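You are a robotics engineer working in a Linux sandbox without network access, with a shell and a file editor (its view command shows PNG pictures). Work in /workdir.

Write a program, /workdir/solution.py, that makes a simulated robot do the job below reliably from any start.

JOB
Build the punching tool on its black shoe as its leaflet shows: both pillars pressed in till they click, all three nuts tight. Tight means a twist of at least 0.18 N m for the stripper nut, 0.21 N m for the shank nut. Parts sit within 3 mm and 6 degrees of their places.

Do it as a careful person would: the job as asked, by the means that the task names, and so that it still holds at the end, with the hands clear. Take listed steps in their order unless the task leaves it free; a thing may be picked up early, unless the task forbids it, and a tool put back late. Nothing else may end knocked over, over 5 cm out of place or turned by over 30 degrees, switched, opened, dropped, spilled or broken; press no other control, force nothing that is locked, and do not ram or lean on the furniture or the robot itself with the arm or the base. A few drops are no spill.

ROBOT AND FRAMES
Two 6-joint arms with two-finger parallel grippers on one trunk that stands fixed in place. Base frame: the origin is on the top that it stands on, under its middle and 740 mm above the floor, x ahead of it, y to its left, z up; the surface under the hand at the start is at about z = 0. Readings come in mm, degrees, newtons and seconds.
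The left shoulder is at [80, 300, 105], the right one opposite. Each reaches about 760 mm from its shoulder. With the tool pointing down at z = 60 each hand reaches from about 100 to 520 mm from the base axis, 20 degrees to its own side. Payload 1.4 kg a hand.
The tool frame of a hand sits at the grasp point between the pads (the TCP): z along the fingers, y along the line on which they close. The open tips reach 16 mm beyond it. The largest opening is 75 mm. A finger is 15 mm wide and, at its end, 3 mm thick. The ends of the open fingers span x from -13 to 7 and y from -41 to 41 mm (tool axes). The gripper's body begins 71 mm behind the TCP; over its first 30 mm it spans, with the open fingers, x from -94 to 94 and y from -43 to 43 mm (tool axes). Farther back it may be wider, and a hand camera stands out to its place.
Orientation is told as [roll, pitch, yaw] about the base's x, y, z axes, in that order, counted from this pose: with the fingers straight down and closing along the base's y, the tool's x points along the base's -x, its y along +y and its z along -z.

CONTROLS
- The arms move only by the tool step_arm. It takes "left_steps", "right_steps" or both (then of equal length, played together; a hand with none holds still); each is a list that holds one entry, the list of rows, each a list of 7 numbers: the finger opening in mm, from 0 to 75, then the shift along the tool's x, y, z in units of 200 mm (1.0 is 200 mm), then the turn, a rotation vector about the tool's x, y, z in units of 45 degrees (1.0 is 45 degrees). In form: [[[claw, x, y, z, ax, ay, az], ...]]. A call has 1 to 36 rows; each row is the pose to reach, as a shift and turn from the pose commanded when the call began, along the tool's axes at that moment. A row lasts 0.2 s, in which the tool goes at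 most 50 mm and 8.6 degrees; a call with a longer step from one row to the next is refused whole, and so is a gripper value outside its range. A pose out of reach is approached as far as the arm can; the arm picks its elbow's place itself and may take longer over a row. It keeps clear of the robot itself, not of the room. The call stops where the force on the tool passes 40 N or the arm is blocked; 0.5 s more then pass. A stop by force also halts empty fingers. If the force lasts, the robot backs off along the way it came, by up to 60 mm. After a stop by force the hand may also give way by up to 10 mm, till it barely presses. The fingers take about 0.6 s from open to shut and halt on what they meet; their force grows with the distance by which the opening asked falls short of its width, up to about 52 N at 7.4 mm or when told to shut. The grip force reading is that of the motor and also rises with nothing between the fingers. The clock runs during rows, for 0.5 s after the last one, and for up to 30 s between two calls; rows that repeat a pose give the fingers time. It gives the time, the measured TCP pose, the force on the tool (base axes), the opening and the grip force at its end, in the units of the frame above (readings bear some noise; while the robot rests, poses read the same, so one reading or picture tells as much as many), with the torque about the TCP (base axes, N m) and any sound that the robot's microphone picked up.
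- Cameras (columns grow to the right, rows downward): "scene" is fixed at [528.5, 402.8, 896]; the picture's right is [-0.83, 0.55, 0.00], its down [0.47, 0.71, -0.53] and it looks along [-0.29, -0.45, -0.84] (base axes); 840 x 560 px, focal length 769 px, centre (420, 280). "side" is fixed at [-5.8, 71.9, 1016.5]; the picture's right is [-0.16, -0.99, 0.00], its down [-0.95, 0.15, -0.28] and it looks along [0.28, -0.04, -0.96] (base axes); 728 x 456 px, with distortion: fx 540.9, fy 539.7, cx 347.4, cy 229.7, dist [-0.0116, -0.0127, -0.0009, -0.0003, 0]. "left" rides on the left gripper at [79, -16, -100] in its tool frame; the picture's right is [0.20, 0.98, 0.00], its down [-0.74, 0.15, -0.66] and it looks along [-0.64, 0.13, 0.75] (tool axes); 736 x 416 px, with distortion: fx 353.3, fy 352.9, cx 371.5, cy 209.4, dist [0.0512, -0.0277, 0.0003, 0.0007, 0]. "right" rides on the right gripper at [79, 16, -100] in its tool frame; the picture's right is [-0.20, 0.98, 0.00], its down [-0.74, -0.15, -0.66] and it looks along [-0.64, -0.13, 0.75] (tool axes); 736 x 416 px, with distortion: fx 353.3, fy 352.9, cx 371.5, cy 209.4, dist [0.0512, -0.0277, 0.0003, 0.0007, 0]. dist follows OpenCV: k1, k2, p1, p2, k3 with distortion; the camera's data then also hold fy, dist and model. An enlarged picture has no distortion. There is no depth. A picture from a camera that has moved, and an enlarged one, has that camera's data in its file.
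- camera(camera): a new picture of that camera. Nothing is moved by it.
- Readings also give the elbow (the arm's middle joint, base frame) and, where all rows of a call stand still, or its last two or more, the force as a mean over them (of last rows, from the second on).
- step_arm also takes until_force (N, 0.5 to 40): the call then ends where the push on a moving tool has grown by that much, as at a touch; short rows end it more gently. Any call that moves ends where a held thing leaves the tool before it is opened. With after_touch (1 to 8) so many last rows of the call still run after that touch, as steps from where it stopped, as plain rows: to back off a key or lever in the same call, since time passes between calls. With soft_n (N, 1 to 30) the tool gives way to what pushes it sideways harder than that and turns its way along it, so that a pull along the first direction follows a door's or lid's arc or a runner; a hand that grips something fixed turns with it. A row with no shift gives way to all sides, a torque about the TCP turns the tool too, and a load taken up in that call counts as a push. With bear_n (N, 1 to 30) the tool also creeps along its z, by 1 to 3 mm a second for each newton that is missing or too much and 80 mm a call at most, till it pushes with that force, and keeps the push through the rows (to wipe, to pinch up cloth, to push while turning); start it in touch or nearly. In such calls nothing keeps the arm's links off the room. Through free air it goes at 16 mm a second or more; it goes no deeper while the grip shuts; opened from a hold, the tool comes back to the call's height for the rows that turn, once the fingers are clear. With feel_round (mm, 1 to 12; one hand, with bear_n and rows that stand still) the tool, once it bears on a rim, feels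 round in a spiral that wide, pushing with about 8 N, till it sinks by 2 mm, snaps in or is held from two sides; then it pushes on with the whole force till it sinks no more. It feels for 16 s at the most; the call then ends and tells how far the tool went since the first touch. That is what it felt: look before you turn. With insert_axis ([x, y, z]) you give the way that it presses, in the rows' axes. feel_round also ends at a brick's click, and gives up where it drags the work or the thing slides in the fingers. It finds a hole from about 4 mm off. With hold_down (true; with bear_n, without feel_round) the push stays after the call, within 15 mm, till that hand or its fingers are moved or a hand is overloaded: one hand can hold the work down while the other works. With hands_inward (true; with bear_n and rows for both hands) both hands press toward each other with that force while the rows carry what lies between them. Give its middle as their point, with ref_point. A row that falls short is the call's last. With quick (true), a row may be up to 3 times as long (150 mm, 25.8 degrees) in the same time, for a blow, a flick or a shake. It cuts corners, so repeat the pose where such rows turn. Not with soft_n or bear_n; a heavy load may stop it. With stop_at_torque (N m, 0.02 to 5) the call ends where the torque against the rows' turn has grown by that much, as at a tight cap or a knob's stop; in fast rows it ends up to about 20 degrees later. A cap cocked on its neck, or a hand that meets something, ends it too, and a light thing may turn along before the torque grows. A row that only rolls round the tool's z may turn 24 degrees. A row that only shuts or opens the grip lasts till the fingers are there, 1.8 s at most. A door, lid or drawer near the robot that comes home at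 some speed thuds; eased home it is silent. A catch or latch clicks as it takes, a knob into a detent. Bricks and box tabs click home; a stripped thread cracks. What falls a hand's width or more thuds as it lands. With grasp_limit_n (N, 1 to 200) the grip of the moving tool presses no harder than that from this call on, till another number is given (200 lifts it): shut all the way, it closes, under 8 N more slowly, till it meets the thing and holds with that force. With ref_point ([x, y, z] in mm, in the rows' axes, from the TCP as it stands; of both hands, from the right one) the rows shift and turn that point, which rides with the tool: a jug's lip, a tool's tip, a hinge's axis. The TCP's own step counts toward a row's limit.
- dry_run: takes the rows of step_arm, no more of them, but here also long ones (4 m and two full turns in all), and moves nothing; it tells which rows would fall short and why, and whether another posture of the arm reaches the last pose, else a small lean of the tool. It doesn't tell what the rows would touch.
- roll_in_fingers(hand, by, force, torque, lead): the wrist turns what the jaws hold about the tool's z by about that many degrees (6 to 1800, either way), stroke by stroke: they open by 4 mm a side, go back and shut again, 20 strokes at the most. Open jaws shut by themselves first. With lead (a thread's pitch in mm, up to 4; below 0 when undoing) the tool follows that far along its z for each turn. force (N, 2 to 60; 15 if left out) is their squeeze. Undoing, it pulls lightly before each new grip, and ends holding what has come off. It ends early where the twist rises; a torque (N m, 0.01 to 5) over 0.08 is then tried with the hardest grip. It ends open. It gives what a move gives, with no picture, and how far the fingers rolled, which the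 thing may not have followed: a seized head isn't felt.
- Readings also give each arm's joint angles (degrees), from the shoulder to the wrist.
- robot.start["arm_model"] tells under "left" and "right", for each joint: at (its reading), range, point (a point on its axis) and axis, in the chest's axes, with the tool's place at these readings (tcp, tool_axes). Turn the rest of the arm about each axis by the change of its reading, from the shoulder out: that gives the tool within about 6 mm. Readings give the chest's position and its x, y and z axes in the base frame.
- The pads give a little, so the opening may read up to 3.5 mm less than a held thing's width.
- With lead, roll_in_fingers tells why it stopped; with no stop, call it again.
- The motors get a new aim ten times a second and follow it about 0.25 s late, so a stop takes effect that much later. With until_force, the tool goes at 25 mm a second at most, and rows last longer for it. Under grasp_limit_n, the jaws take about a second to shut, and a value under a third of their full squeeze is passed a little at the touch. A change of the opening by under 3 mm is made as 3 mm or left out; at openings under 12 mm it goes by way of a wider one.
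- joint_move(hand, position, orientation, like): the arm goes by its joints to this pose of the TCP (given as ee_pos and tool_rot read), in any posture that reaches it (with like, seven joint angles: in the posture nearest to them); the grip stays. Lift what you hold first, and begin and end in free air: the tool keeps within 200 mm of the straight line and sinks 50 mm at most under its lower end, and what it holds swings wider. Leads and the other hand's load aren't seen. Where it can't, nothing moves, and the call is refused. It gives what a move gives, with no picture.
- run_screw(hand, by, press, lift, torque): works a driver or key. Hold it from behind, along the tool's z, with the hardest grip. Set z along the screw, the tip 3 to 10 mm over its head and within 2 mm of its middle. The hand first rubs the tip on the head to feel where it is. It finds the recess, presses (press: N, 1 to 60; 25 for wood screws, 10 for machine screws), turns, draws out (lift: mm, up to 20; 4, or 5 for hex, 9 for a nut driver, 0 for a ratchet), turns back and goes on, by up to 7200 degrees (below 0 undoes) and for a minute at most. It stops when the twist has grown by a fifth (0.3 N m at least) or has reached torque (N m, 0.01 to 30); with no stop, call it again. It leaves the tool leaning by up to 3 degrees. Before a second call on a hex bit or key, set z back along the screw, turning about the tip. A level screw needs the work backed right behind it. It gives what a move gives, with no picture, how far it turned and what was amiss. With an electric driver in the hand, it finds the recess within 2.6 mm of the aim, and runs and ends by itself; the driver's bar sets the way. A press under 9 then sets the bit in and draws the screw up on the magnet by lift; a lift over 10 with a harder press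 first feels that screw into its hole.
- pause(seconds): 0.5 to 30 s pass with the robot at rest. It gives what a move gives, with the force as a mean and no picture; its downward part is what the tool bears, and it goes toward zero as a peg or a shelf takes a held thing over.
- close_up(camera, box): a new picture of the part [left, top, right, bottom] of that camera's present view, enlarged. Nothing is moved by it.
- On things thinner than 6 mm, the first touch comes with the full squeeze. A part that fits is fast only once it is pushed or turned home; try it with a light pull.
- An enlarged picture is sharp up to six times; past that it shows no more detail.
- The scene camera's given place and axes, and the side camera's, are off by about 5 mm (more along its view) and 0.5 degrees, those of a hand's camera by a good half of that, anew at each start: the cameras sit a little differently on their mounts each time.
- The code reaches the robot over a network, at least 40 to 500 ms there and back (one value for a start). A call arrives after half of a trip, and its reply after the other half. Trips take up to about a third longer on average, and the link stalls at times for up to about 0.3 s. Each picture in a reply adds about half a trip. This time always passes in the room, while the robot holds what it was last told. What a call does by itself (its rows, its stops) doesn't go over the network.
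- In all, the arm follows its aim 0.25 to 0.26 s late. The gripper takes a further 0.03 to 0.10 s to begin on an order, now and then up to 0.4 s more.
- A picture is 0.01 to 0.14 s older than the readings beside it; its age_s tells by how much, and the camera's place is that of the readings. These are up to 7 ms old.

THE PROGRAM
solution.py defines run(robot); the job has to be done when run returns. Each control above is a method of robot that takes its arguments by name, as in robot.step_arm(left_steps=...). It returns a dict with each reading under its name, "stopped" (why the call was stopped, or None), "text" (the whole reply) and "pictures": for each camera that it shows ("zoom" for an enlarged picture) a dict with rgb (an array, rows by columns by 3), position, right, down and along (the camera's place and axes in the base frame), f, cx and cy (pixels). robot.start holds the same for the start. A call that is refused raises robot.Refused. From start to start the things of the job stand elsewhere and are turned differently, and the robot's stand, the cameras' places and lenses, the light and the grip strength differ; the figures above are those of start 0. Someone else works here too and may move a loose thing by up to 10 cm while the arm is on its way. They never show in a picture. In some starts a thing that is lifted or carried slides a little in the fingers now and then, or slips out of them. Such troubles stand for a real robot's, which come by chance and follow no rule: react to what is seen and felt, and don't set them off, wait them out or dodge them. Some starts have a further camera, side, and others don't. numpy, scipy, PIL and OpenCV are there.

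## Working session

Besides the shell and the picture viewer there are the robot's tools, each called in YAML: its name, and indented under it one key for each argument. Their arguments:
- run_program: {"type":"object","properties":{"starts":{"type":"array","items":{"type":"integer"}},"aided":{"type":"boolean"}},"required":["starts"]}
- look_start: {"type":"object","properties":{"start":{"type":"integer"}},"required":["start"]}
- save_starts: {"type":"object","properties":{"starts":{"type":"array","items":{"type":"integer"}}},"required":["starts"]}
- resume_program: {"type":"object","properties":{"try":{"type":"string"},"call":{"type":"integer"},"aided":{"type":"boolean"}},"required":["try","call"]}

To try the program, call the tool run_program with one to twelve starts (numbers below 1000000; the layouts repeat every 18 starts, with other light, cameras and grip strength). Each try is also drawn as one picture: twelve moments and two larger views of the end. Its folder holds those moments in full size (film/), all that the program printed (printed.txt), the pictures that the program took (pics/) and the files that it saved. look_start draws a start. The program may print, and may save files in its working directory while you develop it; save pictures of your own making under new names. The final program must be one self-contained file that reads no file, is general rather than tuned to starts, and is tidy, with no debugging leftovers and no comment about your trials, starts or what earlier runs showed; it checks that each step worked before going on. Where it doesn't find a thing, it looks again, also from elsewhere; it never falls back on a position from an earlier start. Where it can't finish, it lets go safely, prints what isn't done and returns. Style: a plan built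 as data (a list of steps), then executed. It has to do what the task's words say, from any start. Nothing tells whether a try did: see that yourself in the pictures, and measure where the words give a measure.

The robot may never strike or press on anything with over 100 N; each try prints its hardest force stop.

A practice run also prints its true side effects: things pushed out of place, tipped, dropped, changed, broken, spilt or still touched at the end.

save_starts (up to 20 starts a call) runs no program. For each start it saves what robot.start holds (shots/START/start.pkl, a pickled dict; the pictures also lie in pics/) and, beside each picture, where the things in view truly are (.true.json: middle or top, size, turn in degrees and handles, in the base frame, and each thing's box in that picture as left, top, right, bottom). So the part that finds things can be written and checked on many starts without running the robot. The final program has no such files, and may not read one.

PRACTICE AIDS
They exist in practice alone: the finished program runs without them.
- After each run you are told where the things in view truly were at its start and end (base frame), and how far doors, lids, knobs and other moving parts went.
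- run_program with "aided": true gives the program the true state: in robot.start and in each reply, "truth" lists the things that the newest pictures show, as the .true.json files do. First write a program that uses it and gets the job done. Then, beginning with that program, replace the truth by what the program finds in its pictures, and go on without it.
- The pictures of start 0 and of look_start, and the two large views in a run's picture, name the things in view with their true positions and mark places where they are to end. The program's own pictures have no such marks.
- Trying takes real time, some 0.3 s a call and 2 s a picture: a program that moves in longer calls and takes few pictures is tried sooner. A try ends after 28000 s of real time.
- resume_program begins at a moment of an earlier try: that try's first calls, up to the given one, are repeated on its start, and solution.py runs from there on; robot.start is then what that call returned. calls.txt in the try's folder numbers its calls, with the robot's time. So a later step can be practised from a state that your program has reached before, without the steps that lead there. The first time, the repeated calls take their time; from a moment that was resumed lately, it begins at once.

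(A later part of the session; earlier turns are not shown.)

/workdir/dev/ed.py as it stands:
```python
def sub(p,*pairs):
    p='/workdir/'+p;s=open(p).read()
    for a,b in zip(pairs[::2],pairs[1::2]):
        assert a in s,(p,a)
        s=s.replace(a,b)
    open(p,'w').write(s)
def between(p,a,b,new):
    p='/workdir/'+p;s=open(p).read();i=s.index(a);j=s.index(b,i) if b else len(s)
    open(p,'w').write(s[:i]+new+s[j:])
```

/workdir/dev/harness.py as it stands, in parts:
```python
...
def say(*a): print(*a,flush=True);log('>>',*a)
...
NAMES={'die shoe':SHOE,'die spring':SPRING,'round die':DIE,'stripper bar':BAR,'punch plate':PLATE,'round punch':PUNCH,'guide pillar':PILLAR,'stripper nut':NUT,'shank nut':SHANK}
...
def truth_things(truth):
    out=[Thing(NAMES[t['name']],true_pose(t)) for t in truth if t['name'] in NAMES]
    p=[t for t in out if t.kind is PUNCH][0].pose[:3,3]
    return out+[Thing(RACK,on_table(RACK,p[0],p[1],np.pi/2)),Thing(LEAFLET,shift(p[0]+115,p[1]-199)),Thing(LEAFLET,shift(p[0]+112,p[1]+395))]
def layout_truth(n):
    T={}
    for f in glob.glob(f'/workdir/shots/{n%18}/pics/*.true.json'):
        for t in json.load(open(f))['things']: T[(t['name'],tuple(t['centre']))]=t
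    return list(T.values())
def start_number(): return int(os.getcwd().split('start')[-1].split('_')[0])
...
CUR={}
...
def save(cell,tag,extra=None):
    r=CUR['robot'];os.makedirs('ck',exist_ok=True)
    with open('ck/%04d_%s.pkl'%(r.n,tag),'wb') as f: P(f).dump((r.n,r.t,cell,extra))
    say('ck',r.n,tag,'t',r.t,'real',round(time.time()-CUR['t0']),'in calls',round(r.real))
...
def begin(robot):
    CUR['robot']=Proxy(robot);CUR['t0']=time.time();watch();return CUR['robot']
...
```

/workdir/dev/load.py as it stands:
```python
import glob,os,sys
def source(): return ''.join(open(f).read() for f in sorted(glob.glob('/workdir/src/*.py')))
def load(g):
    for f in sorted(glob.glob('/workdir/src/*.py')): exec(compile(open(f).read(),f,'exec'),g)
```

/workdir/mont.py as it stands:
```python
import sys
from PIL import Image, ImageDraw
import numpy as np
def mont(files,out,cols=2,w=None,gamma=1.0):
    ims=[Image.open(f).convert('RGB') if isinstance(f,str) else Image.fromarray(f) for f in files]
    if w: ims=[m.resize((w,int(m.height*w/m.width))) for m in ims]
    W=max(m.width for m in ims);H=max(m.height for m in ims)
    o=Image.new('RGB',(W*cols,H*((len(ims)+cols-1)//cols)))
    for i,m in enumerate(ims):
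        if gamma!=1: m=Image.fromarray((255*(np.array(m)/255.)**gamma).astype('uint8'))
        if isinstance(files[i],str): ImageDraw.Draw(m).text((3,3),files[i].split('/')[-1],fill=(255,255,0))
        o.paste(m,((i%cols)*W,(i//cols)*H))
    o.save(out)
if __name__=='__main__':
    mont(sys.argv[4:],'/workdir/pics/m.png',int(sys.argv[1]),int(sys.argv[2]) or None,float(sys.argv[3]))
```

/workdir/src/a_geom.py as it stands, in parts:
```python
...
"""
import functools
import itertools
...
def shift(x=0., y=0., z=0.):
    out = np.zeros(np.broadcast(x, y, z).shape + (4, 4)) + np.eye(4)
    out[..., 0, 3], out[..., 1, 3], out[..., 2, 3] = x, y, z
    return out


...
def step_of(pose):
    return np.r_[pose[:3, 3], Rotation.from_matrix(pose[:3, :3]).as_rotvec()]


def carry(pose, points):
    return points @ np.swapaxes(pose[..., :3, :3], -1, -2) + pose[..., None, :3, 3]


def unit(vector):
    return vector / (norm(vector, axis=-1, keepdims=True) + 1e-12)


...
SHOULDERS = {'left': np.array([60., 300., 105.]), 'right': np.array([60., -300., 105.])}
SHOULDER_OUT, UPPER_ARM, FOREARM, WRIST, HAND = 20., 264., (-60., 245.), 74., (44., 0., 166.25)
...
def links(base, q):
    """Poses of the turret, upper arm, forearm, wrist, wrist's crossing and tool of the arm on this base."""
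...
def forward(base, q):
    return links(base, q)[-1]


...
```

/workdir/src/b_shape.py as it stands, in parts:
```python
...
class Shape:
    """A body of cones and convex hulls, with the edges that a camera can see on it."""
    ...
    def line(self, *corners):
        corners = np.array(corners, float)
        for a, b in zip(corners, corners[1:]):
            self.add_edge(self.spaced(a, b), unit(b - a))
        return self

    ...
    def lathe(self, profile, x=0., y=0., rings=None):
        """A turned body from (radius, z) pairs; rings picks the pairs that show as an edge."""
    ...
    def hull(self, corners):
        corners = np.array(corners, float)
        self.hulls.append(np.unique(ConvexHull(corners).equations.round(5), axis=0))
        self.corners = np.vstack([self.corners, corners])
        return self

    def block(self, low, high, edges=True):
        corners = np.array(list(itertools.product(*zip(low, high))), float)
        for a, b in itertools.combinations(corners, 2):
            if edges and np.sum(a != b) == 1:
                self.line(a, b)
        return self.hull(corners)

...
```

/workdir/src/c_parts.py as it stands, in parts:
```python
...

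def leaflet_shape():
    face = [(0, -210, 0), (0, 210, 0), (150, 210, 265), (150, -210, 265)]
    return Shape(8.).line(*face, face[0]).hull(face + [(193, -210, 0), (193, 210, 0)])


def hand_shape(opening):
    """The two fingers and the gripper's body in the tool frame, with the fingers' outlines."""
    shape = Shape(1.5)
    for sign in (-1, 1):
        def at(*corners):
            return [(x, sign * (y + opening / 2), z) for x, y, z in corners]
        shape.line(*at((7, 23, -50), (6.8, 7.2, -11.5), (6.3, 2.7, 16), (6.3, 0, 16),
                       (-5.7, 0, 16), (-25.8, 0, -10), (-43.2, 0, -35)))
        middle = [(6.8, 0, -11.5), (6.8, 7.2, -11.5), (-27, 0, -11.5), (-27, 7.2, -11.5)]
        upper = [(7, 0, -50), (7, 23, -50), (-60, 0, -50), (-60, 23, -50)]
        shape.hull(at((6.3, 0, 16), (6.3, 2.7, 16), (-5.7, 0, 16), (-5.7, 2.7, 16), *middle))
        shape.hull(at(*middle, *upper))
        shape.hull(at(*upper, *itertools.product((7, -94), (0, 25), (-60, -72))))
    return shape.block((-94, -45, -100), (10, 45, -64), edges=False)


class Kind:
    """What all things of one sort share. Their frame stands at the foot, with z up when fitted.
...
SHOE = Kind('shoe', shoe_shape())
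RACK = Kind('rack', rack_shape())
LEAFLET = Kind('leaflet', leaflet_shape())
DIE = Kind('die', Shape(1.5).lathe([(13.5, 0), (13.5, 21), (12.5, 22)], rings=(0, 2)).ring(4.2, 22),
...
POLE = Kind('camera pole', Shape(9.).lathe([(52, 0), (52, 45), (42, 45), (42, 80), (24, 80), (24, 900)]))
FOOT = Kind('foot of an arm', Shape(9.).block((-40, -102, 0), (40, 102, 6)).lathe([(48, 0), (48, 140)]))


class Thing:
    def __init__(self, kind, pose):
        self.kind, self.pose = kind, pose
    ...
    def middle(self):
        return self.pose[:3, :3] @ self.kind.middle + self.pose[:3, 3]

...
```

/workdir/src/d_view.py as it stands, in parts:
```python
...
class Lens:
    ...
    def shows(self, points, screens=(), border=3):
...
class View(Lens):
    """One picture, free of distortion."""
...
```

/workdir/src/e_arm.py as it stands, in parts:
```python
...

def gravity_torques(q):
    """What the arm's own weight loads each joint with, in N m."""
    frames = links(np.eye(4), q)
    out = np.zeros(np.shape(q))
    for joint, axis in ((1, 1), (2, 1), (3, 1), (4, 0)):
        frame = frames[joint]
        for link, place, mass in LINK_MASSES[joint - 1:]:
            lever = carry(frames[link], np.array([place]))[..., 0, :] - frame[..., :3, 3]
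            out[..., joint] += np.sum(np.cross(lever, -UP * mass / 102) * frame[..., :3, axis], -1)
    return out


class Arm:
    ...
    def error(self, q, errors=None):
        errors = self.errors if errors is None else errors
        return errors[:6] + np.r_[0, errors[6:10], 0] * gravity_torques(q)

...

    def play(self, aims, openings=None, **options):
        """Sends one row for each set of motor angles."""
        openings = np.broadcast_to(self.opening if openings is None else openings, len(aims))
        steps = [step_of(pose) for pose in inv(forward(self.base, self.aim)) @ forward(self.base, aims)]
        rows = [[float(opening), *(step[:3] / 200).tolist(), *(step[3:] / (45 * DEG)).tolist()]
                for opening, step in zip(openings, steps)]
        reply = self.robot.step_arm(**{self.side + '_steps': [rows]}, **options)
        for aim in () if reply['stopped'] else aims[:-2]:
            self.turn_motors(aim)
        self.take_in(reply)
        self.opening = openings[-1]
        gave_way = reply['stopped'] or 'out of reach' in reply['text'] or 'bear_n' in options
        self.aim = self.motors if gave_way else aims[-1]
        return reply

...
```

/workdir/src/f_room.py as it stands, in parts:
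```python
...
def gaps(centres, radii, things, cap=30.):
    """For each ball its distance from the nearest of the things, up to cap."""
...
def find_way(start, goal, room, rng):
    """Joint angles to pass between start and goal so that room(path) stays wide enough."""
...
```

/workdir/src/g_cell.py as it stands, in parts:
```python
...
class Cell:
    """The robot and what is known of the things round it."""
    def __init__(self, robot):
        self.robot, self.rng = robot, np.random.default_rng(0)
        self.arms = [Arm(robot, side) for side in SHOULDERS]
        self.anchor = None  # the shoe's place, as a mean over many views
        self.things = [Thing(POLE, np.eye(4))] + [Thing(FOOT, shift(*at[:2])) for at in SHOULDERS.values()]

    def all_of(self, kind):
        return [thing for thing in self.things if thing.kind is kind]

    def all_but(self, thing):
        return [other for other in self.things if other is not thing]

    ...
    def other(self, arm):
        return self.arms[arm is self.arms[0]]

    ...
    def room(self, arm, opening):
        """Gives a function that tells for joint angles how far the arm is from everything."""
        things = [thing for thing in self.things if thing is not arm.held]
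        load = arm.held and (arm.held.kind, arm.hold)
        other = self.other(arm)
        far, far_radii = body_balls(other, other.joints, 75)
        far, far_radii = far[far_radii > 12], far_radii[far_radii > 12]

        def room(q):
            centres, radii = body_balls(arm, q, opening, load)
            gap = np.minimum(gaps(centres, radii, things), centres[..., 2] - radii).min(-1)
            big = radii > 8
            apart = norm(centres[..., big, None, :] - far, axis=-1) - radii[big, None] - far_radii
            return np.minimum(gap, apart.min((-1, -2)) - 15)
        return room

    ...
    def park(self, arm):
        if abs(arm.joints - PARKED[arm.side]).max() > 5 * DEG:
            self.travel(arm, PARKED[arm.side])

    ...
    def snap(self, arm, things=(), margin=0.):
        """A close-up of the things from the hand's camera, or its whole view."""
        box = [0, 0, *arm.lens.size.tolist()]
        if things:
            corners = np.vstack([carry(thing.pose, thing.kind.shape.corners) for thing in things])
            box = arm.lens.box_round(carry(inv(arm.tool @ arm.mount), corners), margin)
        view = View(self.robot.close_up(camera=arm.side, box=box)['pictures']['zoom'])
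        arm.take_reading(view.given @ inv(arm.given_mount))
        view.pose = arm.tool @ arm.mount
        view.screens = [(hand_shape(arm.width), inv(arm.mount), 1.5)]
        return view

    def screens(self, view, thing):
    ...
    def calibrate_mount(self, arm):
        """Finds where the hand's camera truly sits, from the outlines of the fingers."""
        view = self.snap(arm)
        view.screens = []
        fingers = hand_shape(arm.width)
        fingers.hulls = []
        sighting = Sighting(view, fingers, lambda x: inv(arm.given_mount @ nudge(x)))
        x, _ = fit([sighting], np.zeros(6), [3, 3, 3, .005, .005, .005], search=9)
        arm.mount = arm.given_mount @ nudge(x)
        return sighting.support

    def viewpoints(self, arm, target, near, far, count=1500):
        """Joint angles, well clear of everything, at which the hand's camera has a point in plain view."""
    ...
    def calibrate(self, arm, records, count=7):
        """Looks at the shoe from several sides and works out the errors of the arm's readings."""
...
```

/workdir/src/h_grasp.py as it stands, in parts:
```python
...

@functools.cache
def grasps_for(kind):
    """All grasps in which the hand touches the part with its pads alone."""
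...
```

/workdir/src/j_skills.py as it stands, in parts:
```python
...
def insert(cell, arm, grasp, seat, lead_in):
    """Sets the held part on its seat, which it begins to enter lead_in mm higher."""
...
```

View /workdir/pics/leaf.png

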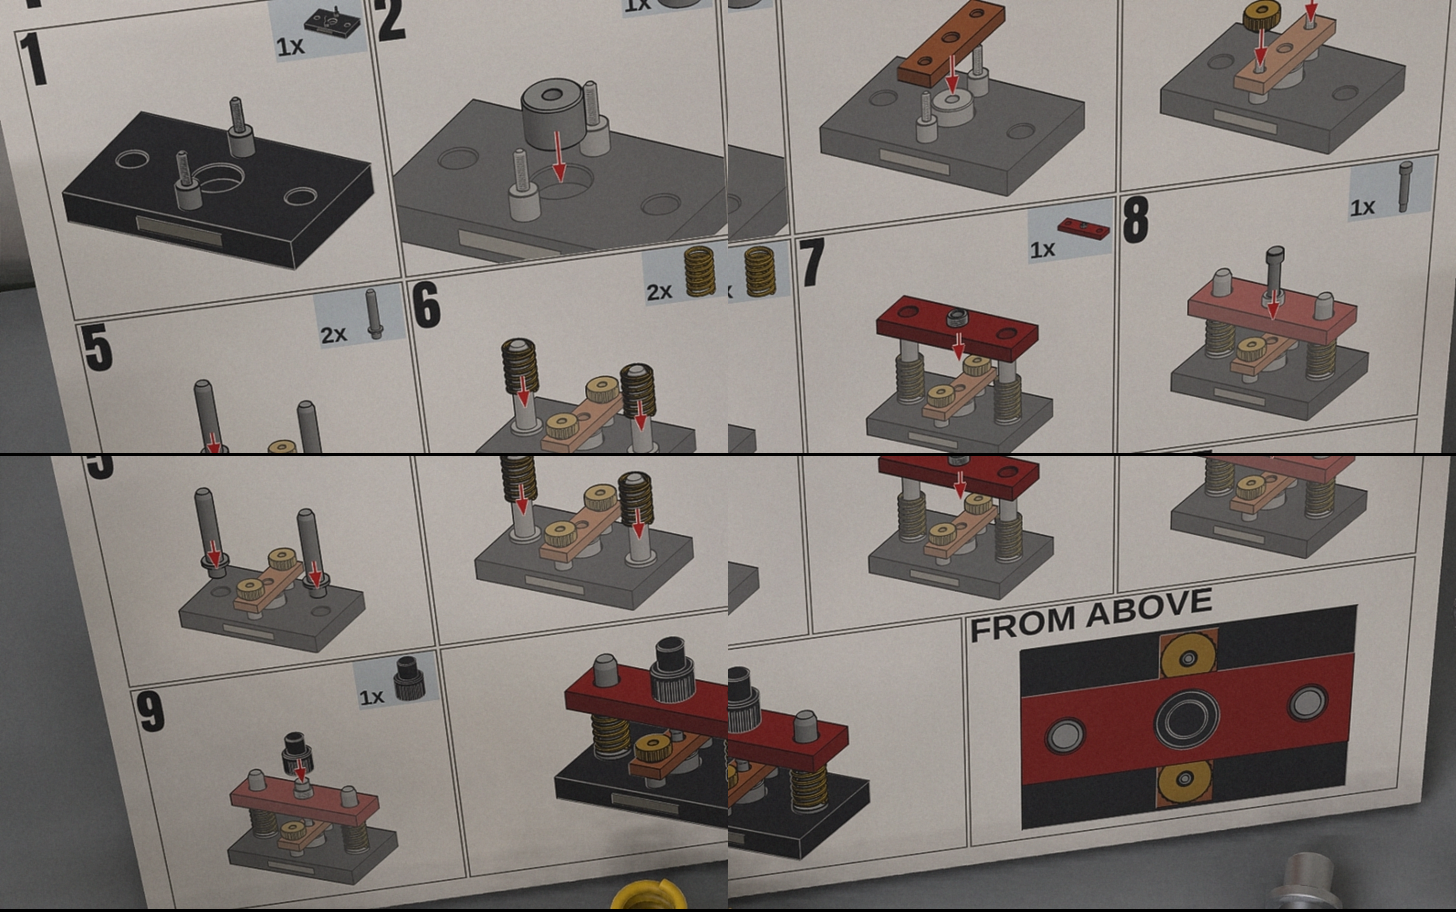

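```bash
cd /workdir && cat shots/0/pics/000_scene.true.json | head -c 2500; echo; cat shots/0/pics/000_scene.json; python - <<'E'
import json
for n in range(18):
    o=[]
    for c in('scene','side'):
        try: j=json.load(open(f'/workdir/shots/{n}/pics/000_{c}.json'))
        except: o.append(None);continue
        o.append(([round(v) for v in j['position']],[round(v,2) for v in j['along']],round(j['f'])))
    print(n,o)
E
```

```text
{"time_s": 0.0, "things": [{"name": "die shoe", "centre": [330.0, -50.0, 28.0], "size": [150.0, 90.0, 55.0], "yaw": -90.0, "tilt": 0, "foot_top_z": [0.0, 55.0], "box": [300, 256, 419, 380]}, {"name": "die spring", "centre": [231.0, -39.0, 22.0], "size": [25.0, 25.0, 44.0], "yaw": -11.0, "tilt": 0, "foot_top_z": [0.0, 44.0], "box": [417, 265, 436, 298]}, {"name": "die spring", "centre": [476.0, -7.0, 22.0], "size": [25.0, 25.0, 44.0], "yaw": -32.0, "tilt": 0, "foot_top_z": [0.0, 44.0], "box": [259, 378, 285, 411]}, {"name": "round die", "centre": [217.0, 118.0, 11.0], "size": [27.0, 27.0, 22.0], "yaw": -98.0, "tilt": 0, "foot_top_z": [0.0, 22.0], "box": [493, 356, 517, 384]}, {"name": "stripper bar", "centre": [277.0, -242.0, 5.0], "size": [26.0, 86.0, 10.0], "yaw": -111.0, "tilt": 0, "foot_top_z": [0.0, 10.0], "box": [290, 188, 353, 216]}, {"name": "punch plate", "centre": [112.0, -110.0, 13.0], "size": [150.0, 44.0, 26.0], "yaw": 135.0, "tilt": 0, "foot_top_z": [0.0, 26.0], "box": [414, 188, 524, 236]}, {"name": "round punch", "centre": [400.0, 145.0, 37.0], "size": [15.0, 15.0, 65.0], "yaw": -90.0, "tilt": 0, "foot_top_z": [4.0, 69.0], "box": [384, 444, 398, 465]}, {"name": "guide pillar", "centre": [443.0, 104.0, 11.0], "size": [26.0, 26.0, 99.0], "yaw": -83.0, "tilt": 94, "foot_top_z": [-5.0, 27.0], "box": [314, 425, 374, 494]}, {"name":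 "stripper nut", "centre": [479.0, -284.0, 7.0], "size": [25.0, 25.0, 14.0], "yaw": -78.0, "tilt": 0, "foot_top_z": [0.0, 14.0], "box": [169, 235, 190, 253]}, {"name": "guide pillar", "centre": [442.0, -199.0, 11.0], "size": [26.0, 26.0, 99.0], "yaw": 160.0, "tilt": 94, "foot_top_z": [-5.0, 27.0], "box": [191, 263, 268, 288]}, {"name": "stripper nut", "centre": [394.0, -292.0, 7.0], "size": [25.0, 25.0, 14.0], "yaw": 89.0, "tilt": 0, "foot_top_z": [0.0, 14.0], "box": [223, 203, 242, 221]}, {"name": "shank nut", "centre": [241.0, -105.0, 15.0], "size": [29.0, 29.0, 44.0], "yaw": -55.0, "tilt": 90, "foot_top_z": [0.0, 29.0], "box": [375, 238, 411, 264]}, {"name": "round stone", "centre": [384.0, 322.0, 10.0], "size": [18.0, 18.0, 13.0], "yaw": -90.0, "tilt": 0, "foot_top_z": [3.0, 16.0]}, {"name": "hexagon stone", "centre": [386.0, 378.0, 9.0], "size": [16.0, 14.0, 12.0], "yaw": -76.0, "tilt": 0, "foot_top_z": [3.0, 15.0]}, {"name": "hexagon stone", "centre": [278.0, 320.0, 9.0], "size": [16.0, 14.0, 12.0], "yaw": -50.0, "tilt": 0, "foot_top_z": [3.0, 15.0], "box": [562, 530, 577, 545]}, {"name": "necklace leaflet", "cent
{"position": [528.5, 402.8, 896.0], "right": [-0.8348, 0.5505, 0.0], "down": [0.4652, 0.7054, -0.5348], "along": [-0.2944, -0.4464, -0.845], "f": 769.3, "cx": 420.0, "cy": 280.0, "age_s": 0.096}0 [([528, 403, 896], [-0.29, -0.45, -0.84], 769), ([-6, 72, 1016], [0.28, -0.04, -0.96], 541)]
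1 [([-374, 430, 717], [0.6, -0.52, -0.6], 769), ([-248, -7, 1373], [0.32, -0.06, -0.94], 625)]
2 [([-212, 352, 797], [0.55, -0.39, -0.74], 769), ([-38, 9, 1350], [0.23, -0.01, -0.97], 625)]
3 [([-156, 342, 913], [0.35, -0.45, -0.82], 769), ([12, -238, 1062], [0.22, 0.16, -0.96], 555)]
4 [([-351, 428, 528], [0.76, -0.51, -0.4], 769), ([345, -180, 1050], [-0.05, 0.11, -0.99], 462)]
5 [([-96, -376, 842], [0.42, 0.45, -0.79], 643), ([-70, 140, 1317], [0.3, -0.09, -0.95], 625)]
6 [([-125, 485, 832], [0.39, -0.63, -0.67], 769), ([378, 222, 1036], [-0.13, -0.32, -0.94], 625)]
7 [([-143, -441, 881], [0.44, 0.44, -0.78], 723), ([-23, 152, 995], [0.3, -0.13, -0.95], 543)]
8 [([-98, 395, 913], [0.34, -0.46, -0.82], 769), ([-159, -22, 1376], [0.34, 0.01, -0.94], 625)]
9 [([-419, 1021, 1237], [0.41, -0.62, -0.67], 769), ([6, -197, 1055], [0.28, 0.19, -0.94], 617)]
10 [([-384, 423, 646], [0.69, -0.5, -0.53], 769), ([-94, -159, 1053], [0.33, 0.04, -0.94], 588)]
11 [([596, 423, 846], [-0.34, -0.53, -0.78], 755), ([-192, 580, 499], [0.6, -0.7, -0.39], 625)]
12 [([-258, 366, 798], [0.55, -0.37, -0.75], 769), ([-122, -24, 1337], [0.25, 0.01, -0.97], 625)]
13 [([-109, 352, 942], [0.4, -0.39, -0.83], 687), ([220, -289, 1098], [0.03, 0.15, -0.99], 445)]
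14 [([626, -348, 822], [-0.41, 0.41, -0.82], 551), ([9, -58, 986], [0.22, 0.06, -0.97], 477)]
15 [([519, 407, 845], [-0.26, -0.49, -0.83], 769), ([-45, -14, 971], [0.31, 0.01, -0.95], 557)]
16 [([-155, -375, 871], [0.38, 0.45, -0.81], 725), ([-90, 120, 1347], [0.23, -0.05, -0.97], 625)]
17 [([79, 430, 848], [0.21, -0.58, -0.79], 722), ([-84, -274, 1335], [0.28, 0.11, -0.95], 625)]
```

```bash
cd /workdir && python mont.py 4 480 0.9 $(for n in 1 2 3 4 5 6 7 8 9 10 12 13 14 15 16 17; do echo shots/$n/pics/000_side.png; done)
```

```text
(no output)
```

View /workdir/pics/m.png

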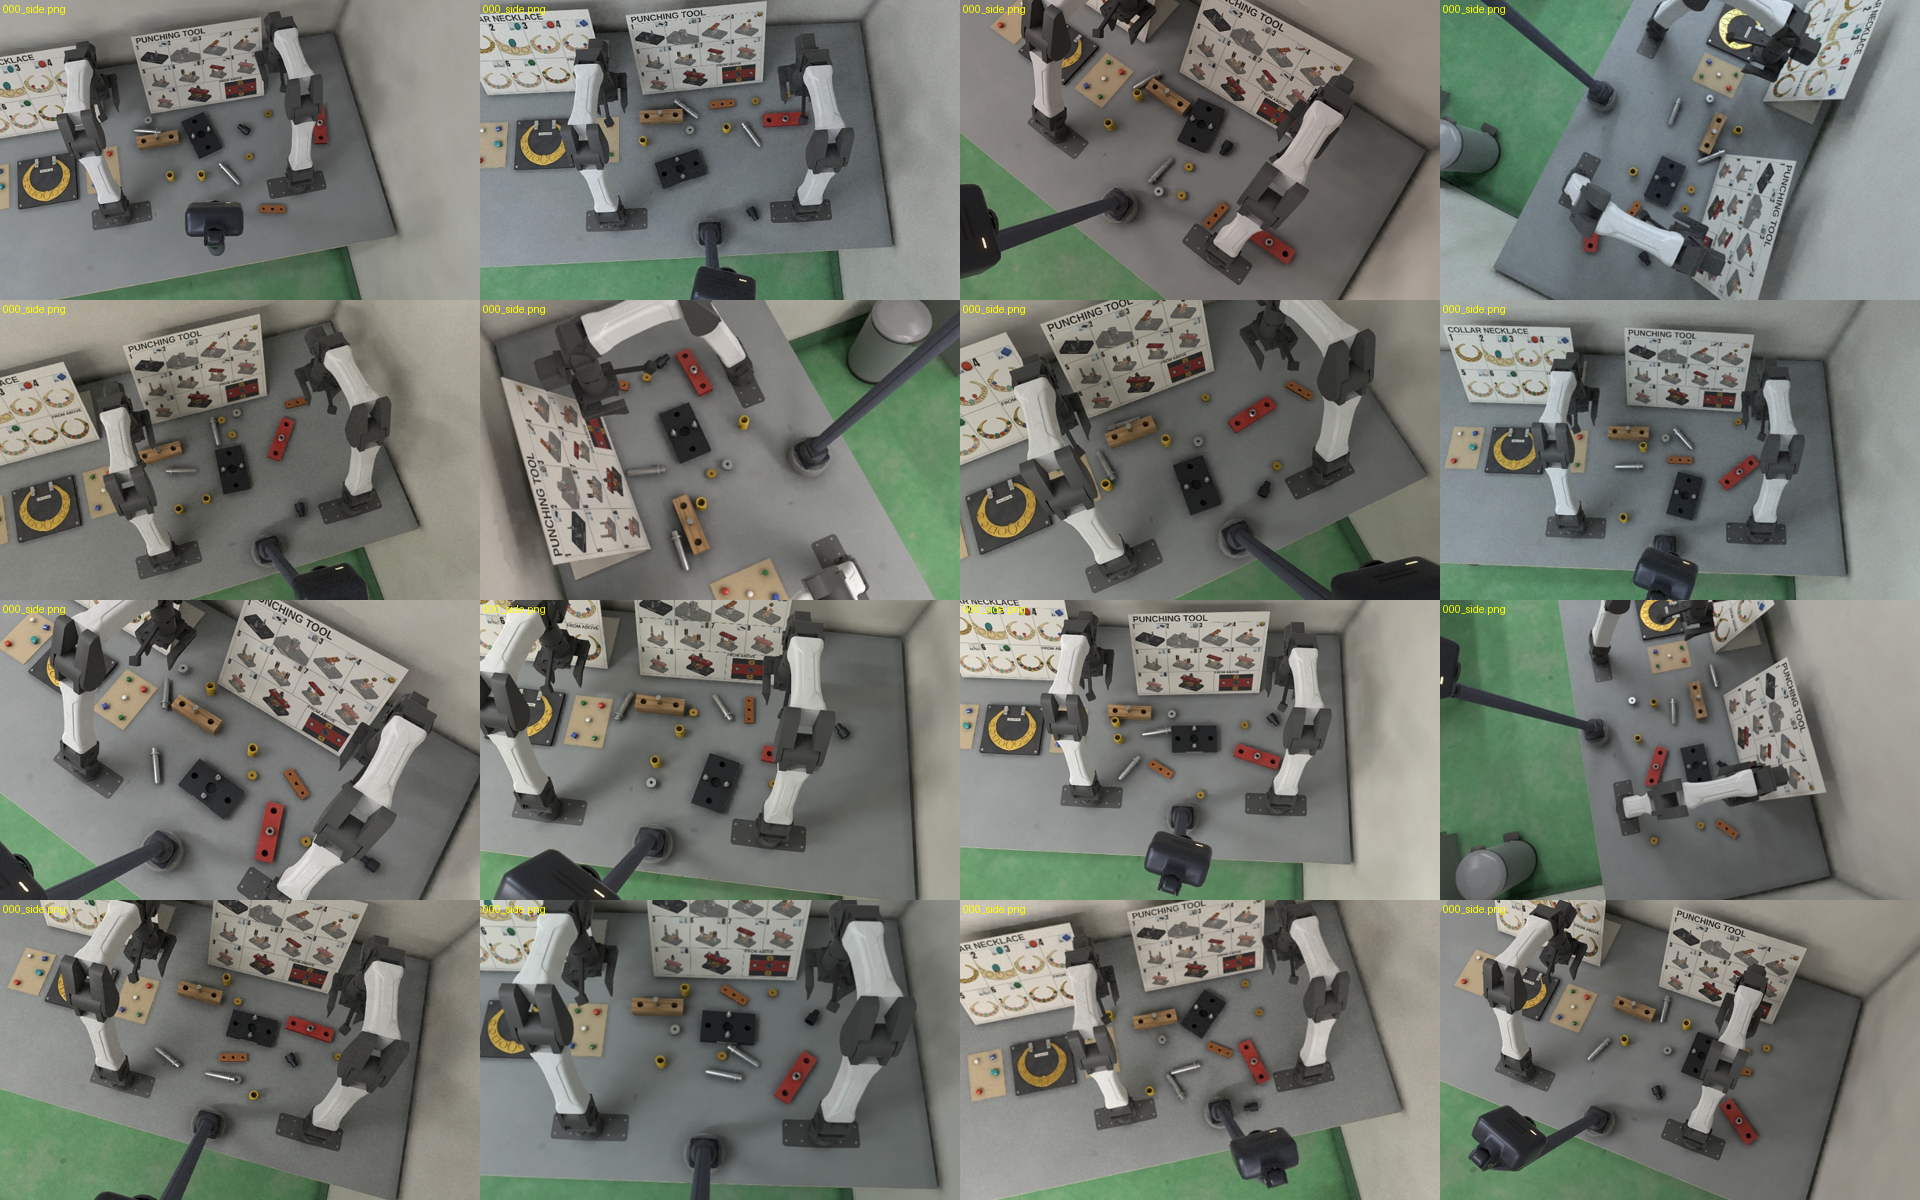

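```bash
cd /workdir && cat > dev/lay4.py <<'E'
from harness import *
for n in range(18):
    T=layout_truth(n);p=[t for t in T if t['name']=='round punch'][0]['centre']
    st=pickle.load(open(f'/workdir/shots/{n}/start.pkl','rb'))
    out=[(t['name'].split()[-1],int(t['centre'][0]),int(t['centre'][1])) for t in T if t['name'] in NAMES and(t['centre'][0]<150 or t['centre'][1]<-380 or t['centre'][1]>p[1]+70 or t['centre'][0]>p[0]+55)]
    print(n,'punch',p[:2],'L',np.round(st['left_ee_pos']),'R',np.round(st['right_ee_pos']),out)
for n in (7,9,16,0):
    T=layout_truth(n);p=np.array([t for t in T if t['name']=='round punch'][0]['centre'])
    print(n,[(t['name'],(np.array(t['centre'])-p*[1,1,0]).tolist(),t['size'] if 'stone' not in t['name'] else '') for t in T if t['name'] not in NAMES])
for s in PARKED: print(forward(shift(*SHOULDERS[s]),PARKED[s]))
E
python dev/lay4.py | cut -c1-900
```

```text
0 punch [400.0, 145.0] L [397. 297. 110.] R [ 397. -297.  118.] [('spring', 476, -7), ('plate', 112, -110), ('nut', 479, -284)]
1 punch [300.0, 145.0] L [398. 296. 109.] R [ 397. -297.  118.] [('spring', 143, 15), ('die', 382, 171), ('bar', -10, -200), ('plate', 262, -430), ('pillar', 136, -80)]
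2 punch [400.0, 145.0] L [398. 296. 106.] R [ 400. -297.  127.] [('nut', 462, -291), ('nut', 57, -143)]
3 punch [350.0, 95.0] L [397. 296. 122.] R [ 399. -297.  126.] [('spring', 172, 180), ('spring', 298, 172), ('die', 100, -64), ('bar', 143, -235), ('plate', 170, -396), ('pillar', 360, 185), ('nut', 130, -123)]
4 punch [400.0, 45.0] L [398. 296. 109.] R [ 397. -296.  117.] [('spring', 473, 90), ('die', 341, 153), ('plate', 176, -421), ('nut', 378, -431)]
5 punch [400.0, 245.0] L [396. 297. 110.] R [ 397. -297.  118.] [('die', 469, -41), ('nut', 460, 16), ('nut', 91, -140)]
6 punch [350.0, 45.0] L [397. 296. 122.] R [ 395. -296.  123.] [('spring', 118, -154), ('bar', 402, -411), ('nut', 309, -392), ('nut', 249, -425)]
7 punch [400.0, 145.0] L [397. 297. 110.] R [ 396. -297.  118.] [('spring', 277, 264), ('bar', 323, -381), ('pillar', 336, 249), ('nut', 135, -197), ('nut', 89, -134)]
8 punch [400.0, 145.0] L [398. 296. 106.] R [ 397. -296.  117.] [('spring', 93, 140), ('nut', 149, -333), ('nut', 461, -247), ('nut', 492, -318)]
9 punch [350.0, 145.0] L [398. 297. 109.] R [ 397. -297.  117.] [('spring', 437, 158), ('die', 449, 264), ('pillar', 358, 260), ('nut', 262, -439)]
10 punch [400.0, 45.0] L [397. 297. 115.] R [ 397. -296.  124.] [('pillar', 388, 154), ('nut', 383, -489)]
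11 punch [400.0, -5.0] L [398. 297. 107.] R [ 397. -296.  117.] [('bar', 386, -435), ('pillar', 473, 82), ('pillar', 331, 117)]
12 punch [350.0, 195.0] L [398. 297. 121.] R [ 394. -297.  120.] [('nut', 79, -54)]
13 punch [400.0, 45.0] L [396. 297. 108.] R [ 398. -297.  116.] [('bar', 403, -447), ('nut', 313, -415), ('pillar', 486, 134), ('nut', 138, -435)]
14 punch [400.0, 145.0] L [397. 297. 110.] R [ 397. -296.  117.] [('spring', 469, 74), ('spring', 120, -108)]
15 punch [400.0, 145.0] L [397. 296. 109.] R [ 397. -297.  118.] [('nut', 459, -182)]
16 punch [350.0, 145.0] L [395. 297. 128.] R [ 397. -297.  122.] [('spring', 394, 294), ('spring', 114, 207), ('plate', 141, -147), ('nut', 417, -185), ('pillar', 112, 123), ('nut', -4, -101)]
17 punch [400.0, 45.0] L [397. 296. 110.] R [ 398. -296.  118.] [('plate', 165, -415), ('nut', 433, -424)]
7 [('round stone', [-16.0, 177.0, 10.0], ''), ('hexagon stone', [-14.0, 233.0, 9.0], ''), ('small round stone', [-68.0, 205.0, 9.0], ''), ('hexagon stone', [-122.0, 175.0, 9.0], '')]
9 [('round stone', [-16.0, 177.0, 10.0], ''), ('hexagon stone', [-14.0, 233.0, 9.0], ''), ('small round stone', [-68.0, 205.0, 9.0], ''), ('hexagon stone', [-122.0, 175.0, 9.0], '')]
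16 [('round stone', [-16.0, 177.0, 10.0], ''), ('hexagon stone', [-14.0, 233.0, 9.0], ''), ('small round stone', [-68.0, 205.0, 9.0], ''), ('hexagon stone', [-122.0, 175.0, 9.0], '')]
0 [('round stone', [-16.0, 177.0, 10.0], ''), ('hexagon stone', [-14.0, 233.0, 9.0], ''), ('hexagon stone', [-122.0, 175.0, 9.0], ''), ('necklace leaflet', [209.0, 395.0, 133.0], [420.0, 193.0, 265.0])]
[[ -0.72  -0.34   0.6  213.88]
 [ -0.26   0.94   0.22 356.01]
 [ -0.64   0.    -0.77 219.53]
 [  0.     0.     0.     1.  ]]
[[  -0.72    0.34    0.6   213.88]
 [   0.26    0.94   -0.22 -356.01]
 [  -0.64    0.     -0.77  219.53]
 [   0.      0.      0.      1.  ]]
```

```bash
cd /workdir && python - <<'E'
import sys;sys.path.insert(0,'dev')
from ed import *
sub('src/c_parts.py','''def leaflet_shape():
    face = [(0, -210, 0), (0, 210, 0), (150, 210, 265), (150, -210, 265)]
    return Shape(8.).line(*face, face[0]).hull(face + [(193, -210, 0), (193, 210, 0)])
''','''def leaflet_shape(half):
    face = [(0, -half, 0), (0, half, 0), (150, half, 265), (150, -half, 265)]
    return Shape(8.).line(*face, face[0]).hull(face + [(193, -half, 0), (193, half, 0)])
''',"LEAFLET = Kind('leaflet', leaflet_shape())","LEAFLET = Kind('leaflet', leaflet_shape(210))",
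'''.lathe([(48, 0), (48, 140)]))
''','''.lathe([(48, 0), (48, 140)]))
BACKDROP = Kind('row of the leaflets', leaflet_shape(900))
SIDE_FENCE = Kind('end of the work place', Shape().block((-400, -99, 0), (900, 0, 700), edges=False))
UNSEEN = Kind('room of parts not yet seen', Shape().block((130, -520, 0), (600, 420, 70), edges=False))
''')
sub('src/e_arm.py','''    def play(self, aims''','''    def screens(self, camera):
        """The arm's own parts as they may hide things from a camera."""
        frames = inv(camera) @ np.array(links(self.base, self.joints))
        return [(UPPER_ARM_SHAPE, frames[1], 0.), (FOREARM_SHAPE, frames[2], 0.),
                (hand_shape(round(self.width)), frames[5], 1.5)]

    def play(self, aims''','''

def gravity_torques''','''UPPER_ARM_SHAPE = Shape(99.).lathe([(48, -30), (48, UPPER_ARM + 40)])
FOREARM_SHAPE = Shape(99.).lathe([(45, -30), (45, FOREARM[1] + 30)], x=-55)


def gravity_torques''')
sub('src/c_parts.py','def hand_shape(opening):','@functools.cache\ndef hand_shape(opening):')
sub('src/g_cell.py','''for at in SHOULDERS.values()]
''','''for at in SHOULDERS.values()]
        self.fences = [Thing(SIDE_FENCE, shift(y=-490)), Thing(UNSEEN, np.eye(4))]  # the arms keep out of these
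''','''return [other for other in self.things if other is not thing]''','''return [other for other in self.things + self.fences if other is not thing]''',
'''things = [thing for thing in self.things if thing is not arm.held]
        load''','''things = self.all_but(arm.held)
        load''','''        view.screens = [(hand_shape(arm.width), inv(arm.mount), 1.5)]
        return view
''','''        view.screens = arm.screens(view.pose) + self.other(arm).screens(view.pose)
        return view

    def overview(self, camera):
        """A picture from one of the fixed cameras."""
        view = View(self.robot.camera(camera=camera)['pictures'][camera])
        view.screens = [screen for arm in self.arms for screen in arm.screens(view.pose)]
        return view
''','''        fingers = hand_shape(arm.width)
        fingers.hulls = []
''','''        fingers = copy.copy(hand_shape(arm.width))
        fingers.hulls = []
''')
sub('src/a_geom.py','import functools','import copy\nimport functools')
E
cat > src/gs_survey.py <<'E'


# ---------------------------------------------------------------- finding the things

def table_spots(cell, middle=(240, -100), reach=(280, 420)):
    """Free points on the table round a middle."""
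    x, y = np.mgrid[-reach[0]:reach[0] + 1:28, -reach[1]:reach[1] + 1:28].reshape(2, -1)
    spots = np.c_[x + middle[0], y + middle[1], 0 * x + 10]
    fixed = [thing for thing in cell.things + cell.fences if thing.kind in (POLE, FOOT, BACKDROP)]
    return spots[(gaps(spots, 0., fixed) > 10) & (spots[:, 0] > -45) & (spots[:, 0] < 560)]


def plain_view(cell, arm, q, spots):
    """Which spots the hand's camera sees from near enough and from well above, at these joint angles."""
    camera = forward(arm.base, q) @ arm.mount
    screens = [(thing.kind.shape, inv(camera) @ thing.pose, 10.) for thing in cell.all_of(FOOT) + cell.all_of(POLE)]
    sight = camera[:3, 3] - spots
    near = (norm(sight, axis=1) < 440) & (unit(sight)[:, 2] > .68)
    screens.append((hand_shape(75), inv(arm.mount), 10.))
    near[near] = arm.lens.shows(carry(inv(camera), spots[near]), screens, border=45)
    return near


def scan(cell, spots):
    """Yields an arm for each stop of a tour on which the hands' cameras get to see the spots."""
    for arm in cell.arms:
        own = spots[(spots[:, 1] > -30) == (arm.side == 'left')]
        if not len(own):
            continue
        cell.park(cell.other(arm))
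        stops = np.vstack([cell.viewpoints(arm, spot, 250, 350, 40) for spot in cell.rng.choice(own, 40)])
        seen = np.array([plain_view(cell, arm, q, own) for q in stops])
        while seen.any():
            best = np.argmax(seen.sum(1) / (4 + abs(stops - arm.joints).max(1)))
            cell.travel(arm, stops[best])
            yield arm
            seen &= ~seen[best]
E
cat > solution.py <<'E'
import sys;sys.path.insert(0,'/workdir/dev')
from xp import *
def run(robot):
    robot=begin(robot);c=Cell(robot);CUR['mute']=True
    truth=truth_things(layout_truth(start_number()))
    D={'fixed':[],'scan':[]}
    def keep(v): v.answers={};v.rgb=np.rint(np.exp(v.image)-14).astype('uint8');v=copy.copy(v);v.image=None;v.screens=[(s.corners,s.cones,s.hulls,p,m) for s,p,m in v.screens];return v.__dict__
    sup=[c.calibrate_mount(a) for a in c.arms]
    for a in c.arms:c.park(a)
    for cam in('scene','side'):
        if cam in robot.start['pictures']: D['fixed'].append(keep(c.overview(cam)))
    shoe=[t for t in truth if t.kind is SHOE][0];leaf=[t for t in truth if t.kind is LEAFLET][0];S=shoe.pose.copy()
    c.things+=[shoe,leaf];c.fences.append(Thing(BACKDROP,leaf.pose))
    shoe.pose=shift(7,-7)@shoe.pose
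    rec=[]
    for a in c.arms: c.calibrate(a,rec,7);c.park(a)
    t0=robot.t;n=0
    for a in scan(c,table_spots(c)):
        D['scan'].append((a.side,keep(c.snap(a)),[]));n+=1
    say(len(rec),'shoe err',(step_of(inv(S)@c.shoe.pose)*[1,1,1,57.3,57.3,57.3])[[0,1,5]],np.round(sup,2),'views',n,'t',t0,robot.t,'real',round(time.time()-CUR['t0']),time.strftime('%X'))
    pickle.dump(D,open('data.pkl','wb'));save(c,'scan',rec)
E
cat > dev/t2.py <<'E'
from harness import *
class Fake:
    Refused=Exception
    def __init__(s,n): s.start=pickle.load(open(f'/workdir/shots/{n}/start.pkl','rb'))
def fake_cell(n):
    c=Cell(Fake(n))
    def travel(arm,goal,opening=None):
        w=find_way(arm.joints,goal,c.room(arm,75),c.rng);arm.motors=goal-arm.error(goal);arm.slack=np.zeros(6);c.ways.append(len(w))
    c.travel=travel;c.ways=[];return c
if __name__=='__main__':
  for n in (0,1,5,10):
    c=fake_cell(n);T=truth_things(layout_truth(n));leaf=[t for t in T if t.kind is LEAFLET][0]
    for a in c.arms:c.park(a)
    c.things+=[leaf]+[t for t in T if t.kind is SHOE];c.fences.append(Thing(BACKDROP,leaf.pose))
    sp=table_spots(c);seen=np.zeros(len(sp),bool);t=time.time();o=[]
    for a in scan(c,sp):
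        s=plain_view(c,a,a.joints,sp);o.append((a.side[0],int((s&~seen).sum())));seen|=s
    print(n,len(sp),o,c.ways,time.time()-t,sp[~seen][:,:2].tolist())
E
cd dev && python t2.py
```

```text
0 553 [('l', 86), ('l', 57), ('l', 35), ('l', 25), ('l', 12), ('l', 22), ('l', 4), ('l', 5), ('l', 3), ('l', 1), ('r', 55), ('r', 62), ('r', 25), ('r', 34), ('r', 20), ('r', 16), ('r', 9), ('r', 7), ('r', 6), ('r', 2), ('r', 5), ('r', 4), ('r', 3), ('r', 2), ('r', 1), ('r', 1)] [1, 1, 1, 1, 1, 1, 1, 1, 1, 2, 2, 1, 1, 1, 1, 1, 1, 1, 1, 1, 1, 1, 1, 4, 2, 1, 1, 1, 1] 1.0683872699737549 [[-40, -520], [-40, -492], [-40, -464], [-40, -436], [-40, -408], [-40, -380], [-40, -352], [-40, -324], [-40, -296], [-40, -268], [-40, -240], [-40, 96], [-40, 124], [-40, 236], [-40, 264], [-40, 292], [-40, 320], [-12, -520], [-12, -492], [-12, -464], [-12, -436], [-12, -408], [-12, -380], [-12, -352], [-12, -324], [-12, -296], [-12, -268], [-12, -240], [-12, 236], [-12, 264], [-12, 292], [-12, 320], [16, -520], [16, -492], [16, -464], [16, -436], [44, -520], [44, -492], [44, -464], [44, -436], [72, -520], [72, -492], [72, -464], [72, -436], [100, -520], [100, -492], [100, -464], [128, -520], [128, -492], [156, -520], [240, -520]]
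1 460 [('l', 60), ('l', 40), ('l', 54), ('l', 12), ('l', 27), ('l', 4), ('l', 3), ('l', 3), ('l', 2), ('l', 1), ('l', 2), ('r', 58), ('r', 28), ('r', 31), ('r', 14), ('r', 16), ('r', 13), ('r', 5), ('r', 5), ('r', 2), ('r', 1), ('r', 1), ('r', 1)] [1, 1, 1, 1, 1, 1, 1, 1, 1, 1, 3, 2, 1, 1, 1, 1, 1, 1, 1, 1, 1, 1, 1, 1, 1, 1] 0.7965805530548096 [[-40, -520], [-40, -492], [-40, -464], [-40, -436], [-40, -408], [-40, -380], [-40, -352], [-40, -324], [-40, -296], [-40, -268], [-40, -240], [-40, -212], [-40, -184], [-40, -156], [-40, -72], [-40, 68], [-40, 180], [-40, 208], [-40, 236], [-40, 264], [-40, 292], [-40, 320], [-12, -520], [-12, -492], [-12, -464], [-12, -436], [-12, -408], [-12, -380], [-12, -352], [-12, -324], [-12, -296], [-12, -268], [-12, -240], [-12, -212], [-12, -184], [-12, -156], [-12, -72], [-12, 68], [-12, 180], [-12, 208], [-12, 236], [-12, 264], [-12, 292], [-12, 320], [16, -520], [16, -492], [16, -464], [16, -436], [16, -100], [16, -72], [16, 68], [44, -520], [44, -492], [44, -464], [44, -436], [72, -520], [72, -492], [72, -464], [72, -436], [100, -520], [100, -492], [100, -464], [100, -436], [128, -520], [128, -492], [128, -464], [128, -436], [128, -408], [156, -520], [156, -492], [156, -464], [156, -436], [156, -408], [184, -520], [184, -492], [184, -408], [212, -520]]
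5 553 [('l', 86), ('l', 57), ('l', 35), ('l', 25), ('l', 12), ('l', 22), ('l', 4), ('l', 5), ('l', 3), ('l', 1), ('r', 75), ('r', 56), ('r', 26), ('r', 21), ('r', 21), ('r', 6), ('r', 10), ('r', 9), ('r', 5), ('r', 6), ('r', 6), ('r', 2), ('r', 0), ('r', 1)] [1, 1, 1, 1, 1, 1, 1, 1, 1, 2, 2, 1, 1, 1, 1, 1, 1, 1, 1, 1, 1, 1, 1, 1, 1, 1, 1] 0.7148220539093018 [[-40, -520], [-40, -492], [-40, -464], [-40, -436], [-40, -408], [-40, -380], [-40, -352], [-40, -324], [-40, -296], [-40, -268], [-40, -212], [-40, -184], [-40, -156], [-40, -128], [-40, 96], [-40, 124], [-40, 236], [-40, 264], [-40, 292], [-40, 320], [-12, -520], [-12, -492], [-12, -464], [-12, -436], [-12, -408], [-12, -380], [-12, -352], [-12, -324], [-12, -296], [-12, -156], [-12, 236], [-12, 264], [-12, 292], [-12, 320], [16, -520], [16, -492], [16, -464], [16, -436], [44, -520], [44, -492], [44, -464], [44, -436], [72, -520], [72, -492], [72, -464], [72, -436], [100, -520], [100, -492], [100, -464], [128, -520], [128, -492], [156, -520], [184, -520], [184, -492], [212, -520], [240, -520], [268, -520], [296, -520], [492, -520]]
10 553 [('l', 87), ('l', 58), ('l', 34), ('l', 25), ('l', 11), ('l', 22), ('l', 4), ('l', 5), ('l', 3), ('l', 1), ('r', 75), ('r', 56), ('r', 26), ('r', 21), ('r', 21), ('r', 6), ('r', 10), ('r', 9), ('r', 5), ('r', 6), ('r', 6), ('r', 2), ('r', 0), ('r', 1)] [1, 1, 1, 1, 1, 1, 1, 1, 1, 2, 2, 1, 1, 1, 1, 1, 1, 1, 1, 1, 1, 1, 1, 1, 1, 1, 1] 0.729621171951294 [[-40, -520], [-40, -492], [-40, -464], [-40, -436], [-40, -408], [-40, -380], [-40, -352], [-40, -324], [-40, -296], [-40, -268], [-40, -212], [-40, -184], [-40, -156], [-40, -128], [-40, 96], [-40, 124], [-40, 236], [-40, 264], [-40, 292], [-40, 320], [-12, -520], [-12, -492], [-12, -464], [-12, -436], [-12, -408], [-12, -380], [-12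, -352], [-12, -324], [-12, -296], [-12, -156], [-12, 236], [-12, 264], [-12, 292], [-12, 320], [16, -520], [16, -492], [16, -464], [16, -436], [44, -520], [44, -492], [44, -464], [44, -436], [72, -520], [72, -492], [72, -464], [72, -436], [100, -520], [100, -492], [100, -464], [128, -520], [128, -492], [156, -520], [184, -520], [184, -492], [212, -520], [240, -520], [268, -520], [296, -520], [492, -520]]
```

```bash
cd /workdir && python - <<'E'
import sys;sys.path.insert(0,'dev')
from ed import *
sub('src/gs_survey.py','< 440) & (unit(sight)[:, 2] > .68)','< 520) & (unit(sight)[:, 2] > .6)','250, 350, 40)','290, 410, 50)','''        while seen.any():
''','''        while seen.sum(1).max() > 2:
''')
E
cd dev && python t2.py | cut -c1-1200
```

```text
0 553 [('l', 99), ('l', 68), ('l', 53), ('l', 25), ('l', 31), ('l', 9), ('l', 3), ('r', 58), ('r', 56), ('r', 14), ('r', 29), ('r', 19), ('r', 14), ('r', 3), ('r', 4), ('r', 3), ('r', 1)] [1, 1, 2, 1, 1, 1, 1, 1, 1, 1, 1, 1, 1, 1, 1, 1, 1, 1, 1, 1] 0.8211448192596436 [[-40, -520], [-40, -492], [-40, -464], [-40, -436], [-40, -408], [-40, -380], [-40, -352], [-40, -324], [-40, -296], [-40, -268], [-40, -240], [-40, -212], [-40, -184], [-40, -156], [-40, -128], [-40, -100], [-40, -72], [-40, 68], [-40, 264], [-40, 292], [-40, 320], [-12, -520], [-12, -492], [-12, -464], [-12, -436], [-12, -408], [-12, -380], [-12, -352], [-12, -324], [-12, -296], [-12, -268], [-12, -240], [-12, -212], [-12, -184], [-12, -156], [-12, -128], [-12, -100], [-12, -72], [-12, 292], [-12, 320], [16, -520], [16, -492], [16, -464], [16, -436], [16, -156], [16, -128], [16, -100], [16, -72], [44, -520], [44, -492], [44, -464], [44, -436], [44, -72], [72, -520], [72, -492], [72, -464], [72, -436], [100, -520], [100, -492], [100, -464], [100, -436], [128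, -520], [128, -436], [128, -408]]Traceback (most recent call last):
  File "/workdir/dev/t2.py", line 16, in <module>
    for a in scan(c,sp):
             ~~~~^^^^^^
  File "/workdir/src/gs_survey.py", line 35, in scan
    cell.travel(arm, stops[best])
    ~~~~~~~~~~~^^^^^^^^^^^^^^^^^^
  File "/workdir/dev/t2.py", line 8, in travel
    w=find_way(arm.joints,goal,c.room(arm,75),c.rng);arm.motors=goal-arm.error(goal);arm.slack=np.zeros(6);c.ways.append(len(w))
  File "/workdir/src/f_room.py", line 101, in find_way
    raise Trouble('no clear way for the arm')
harness.Trouble: no clear way for the arm
```

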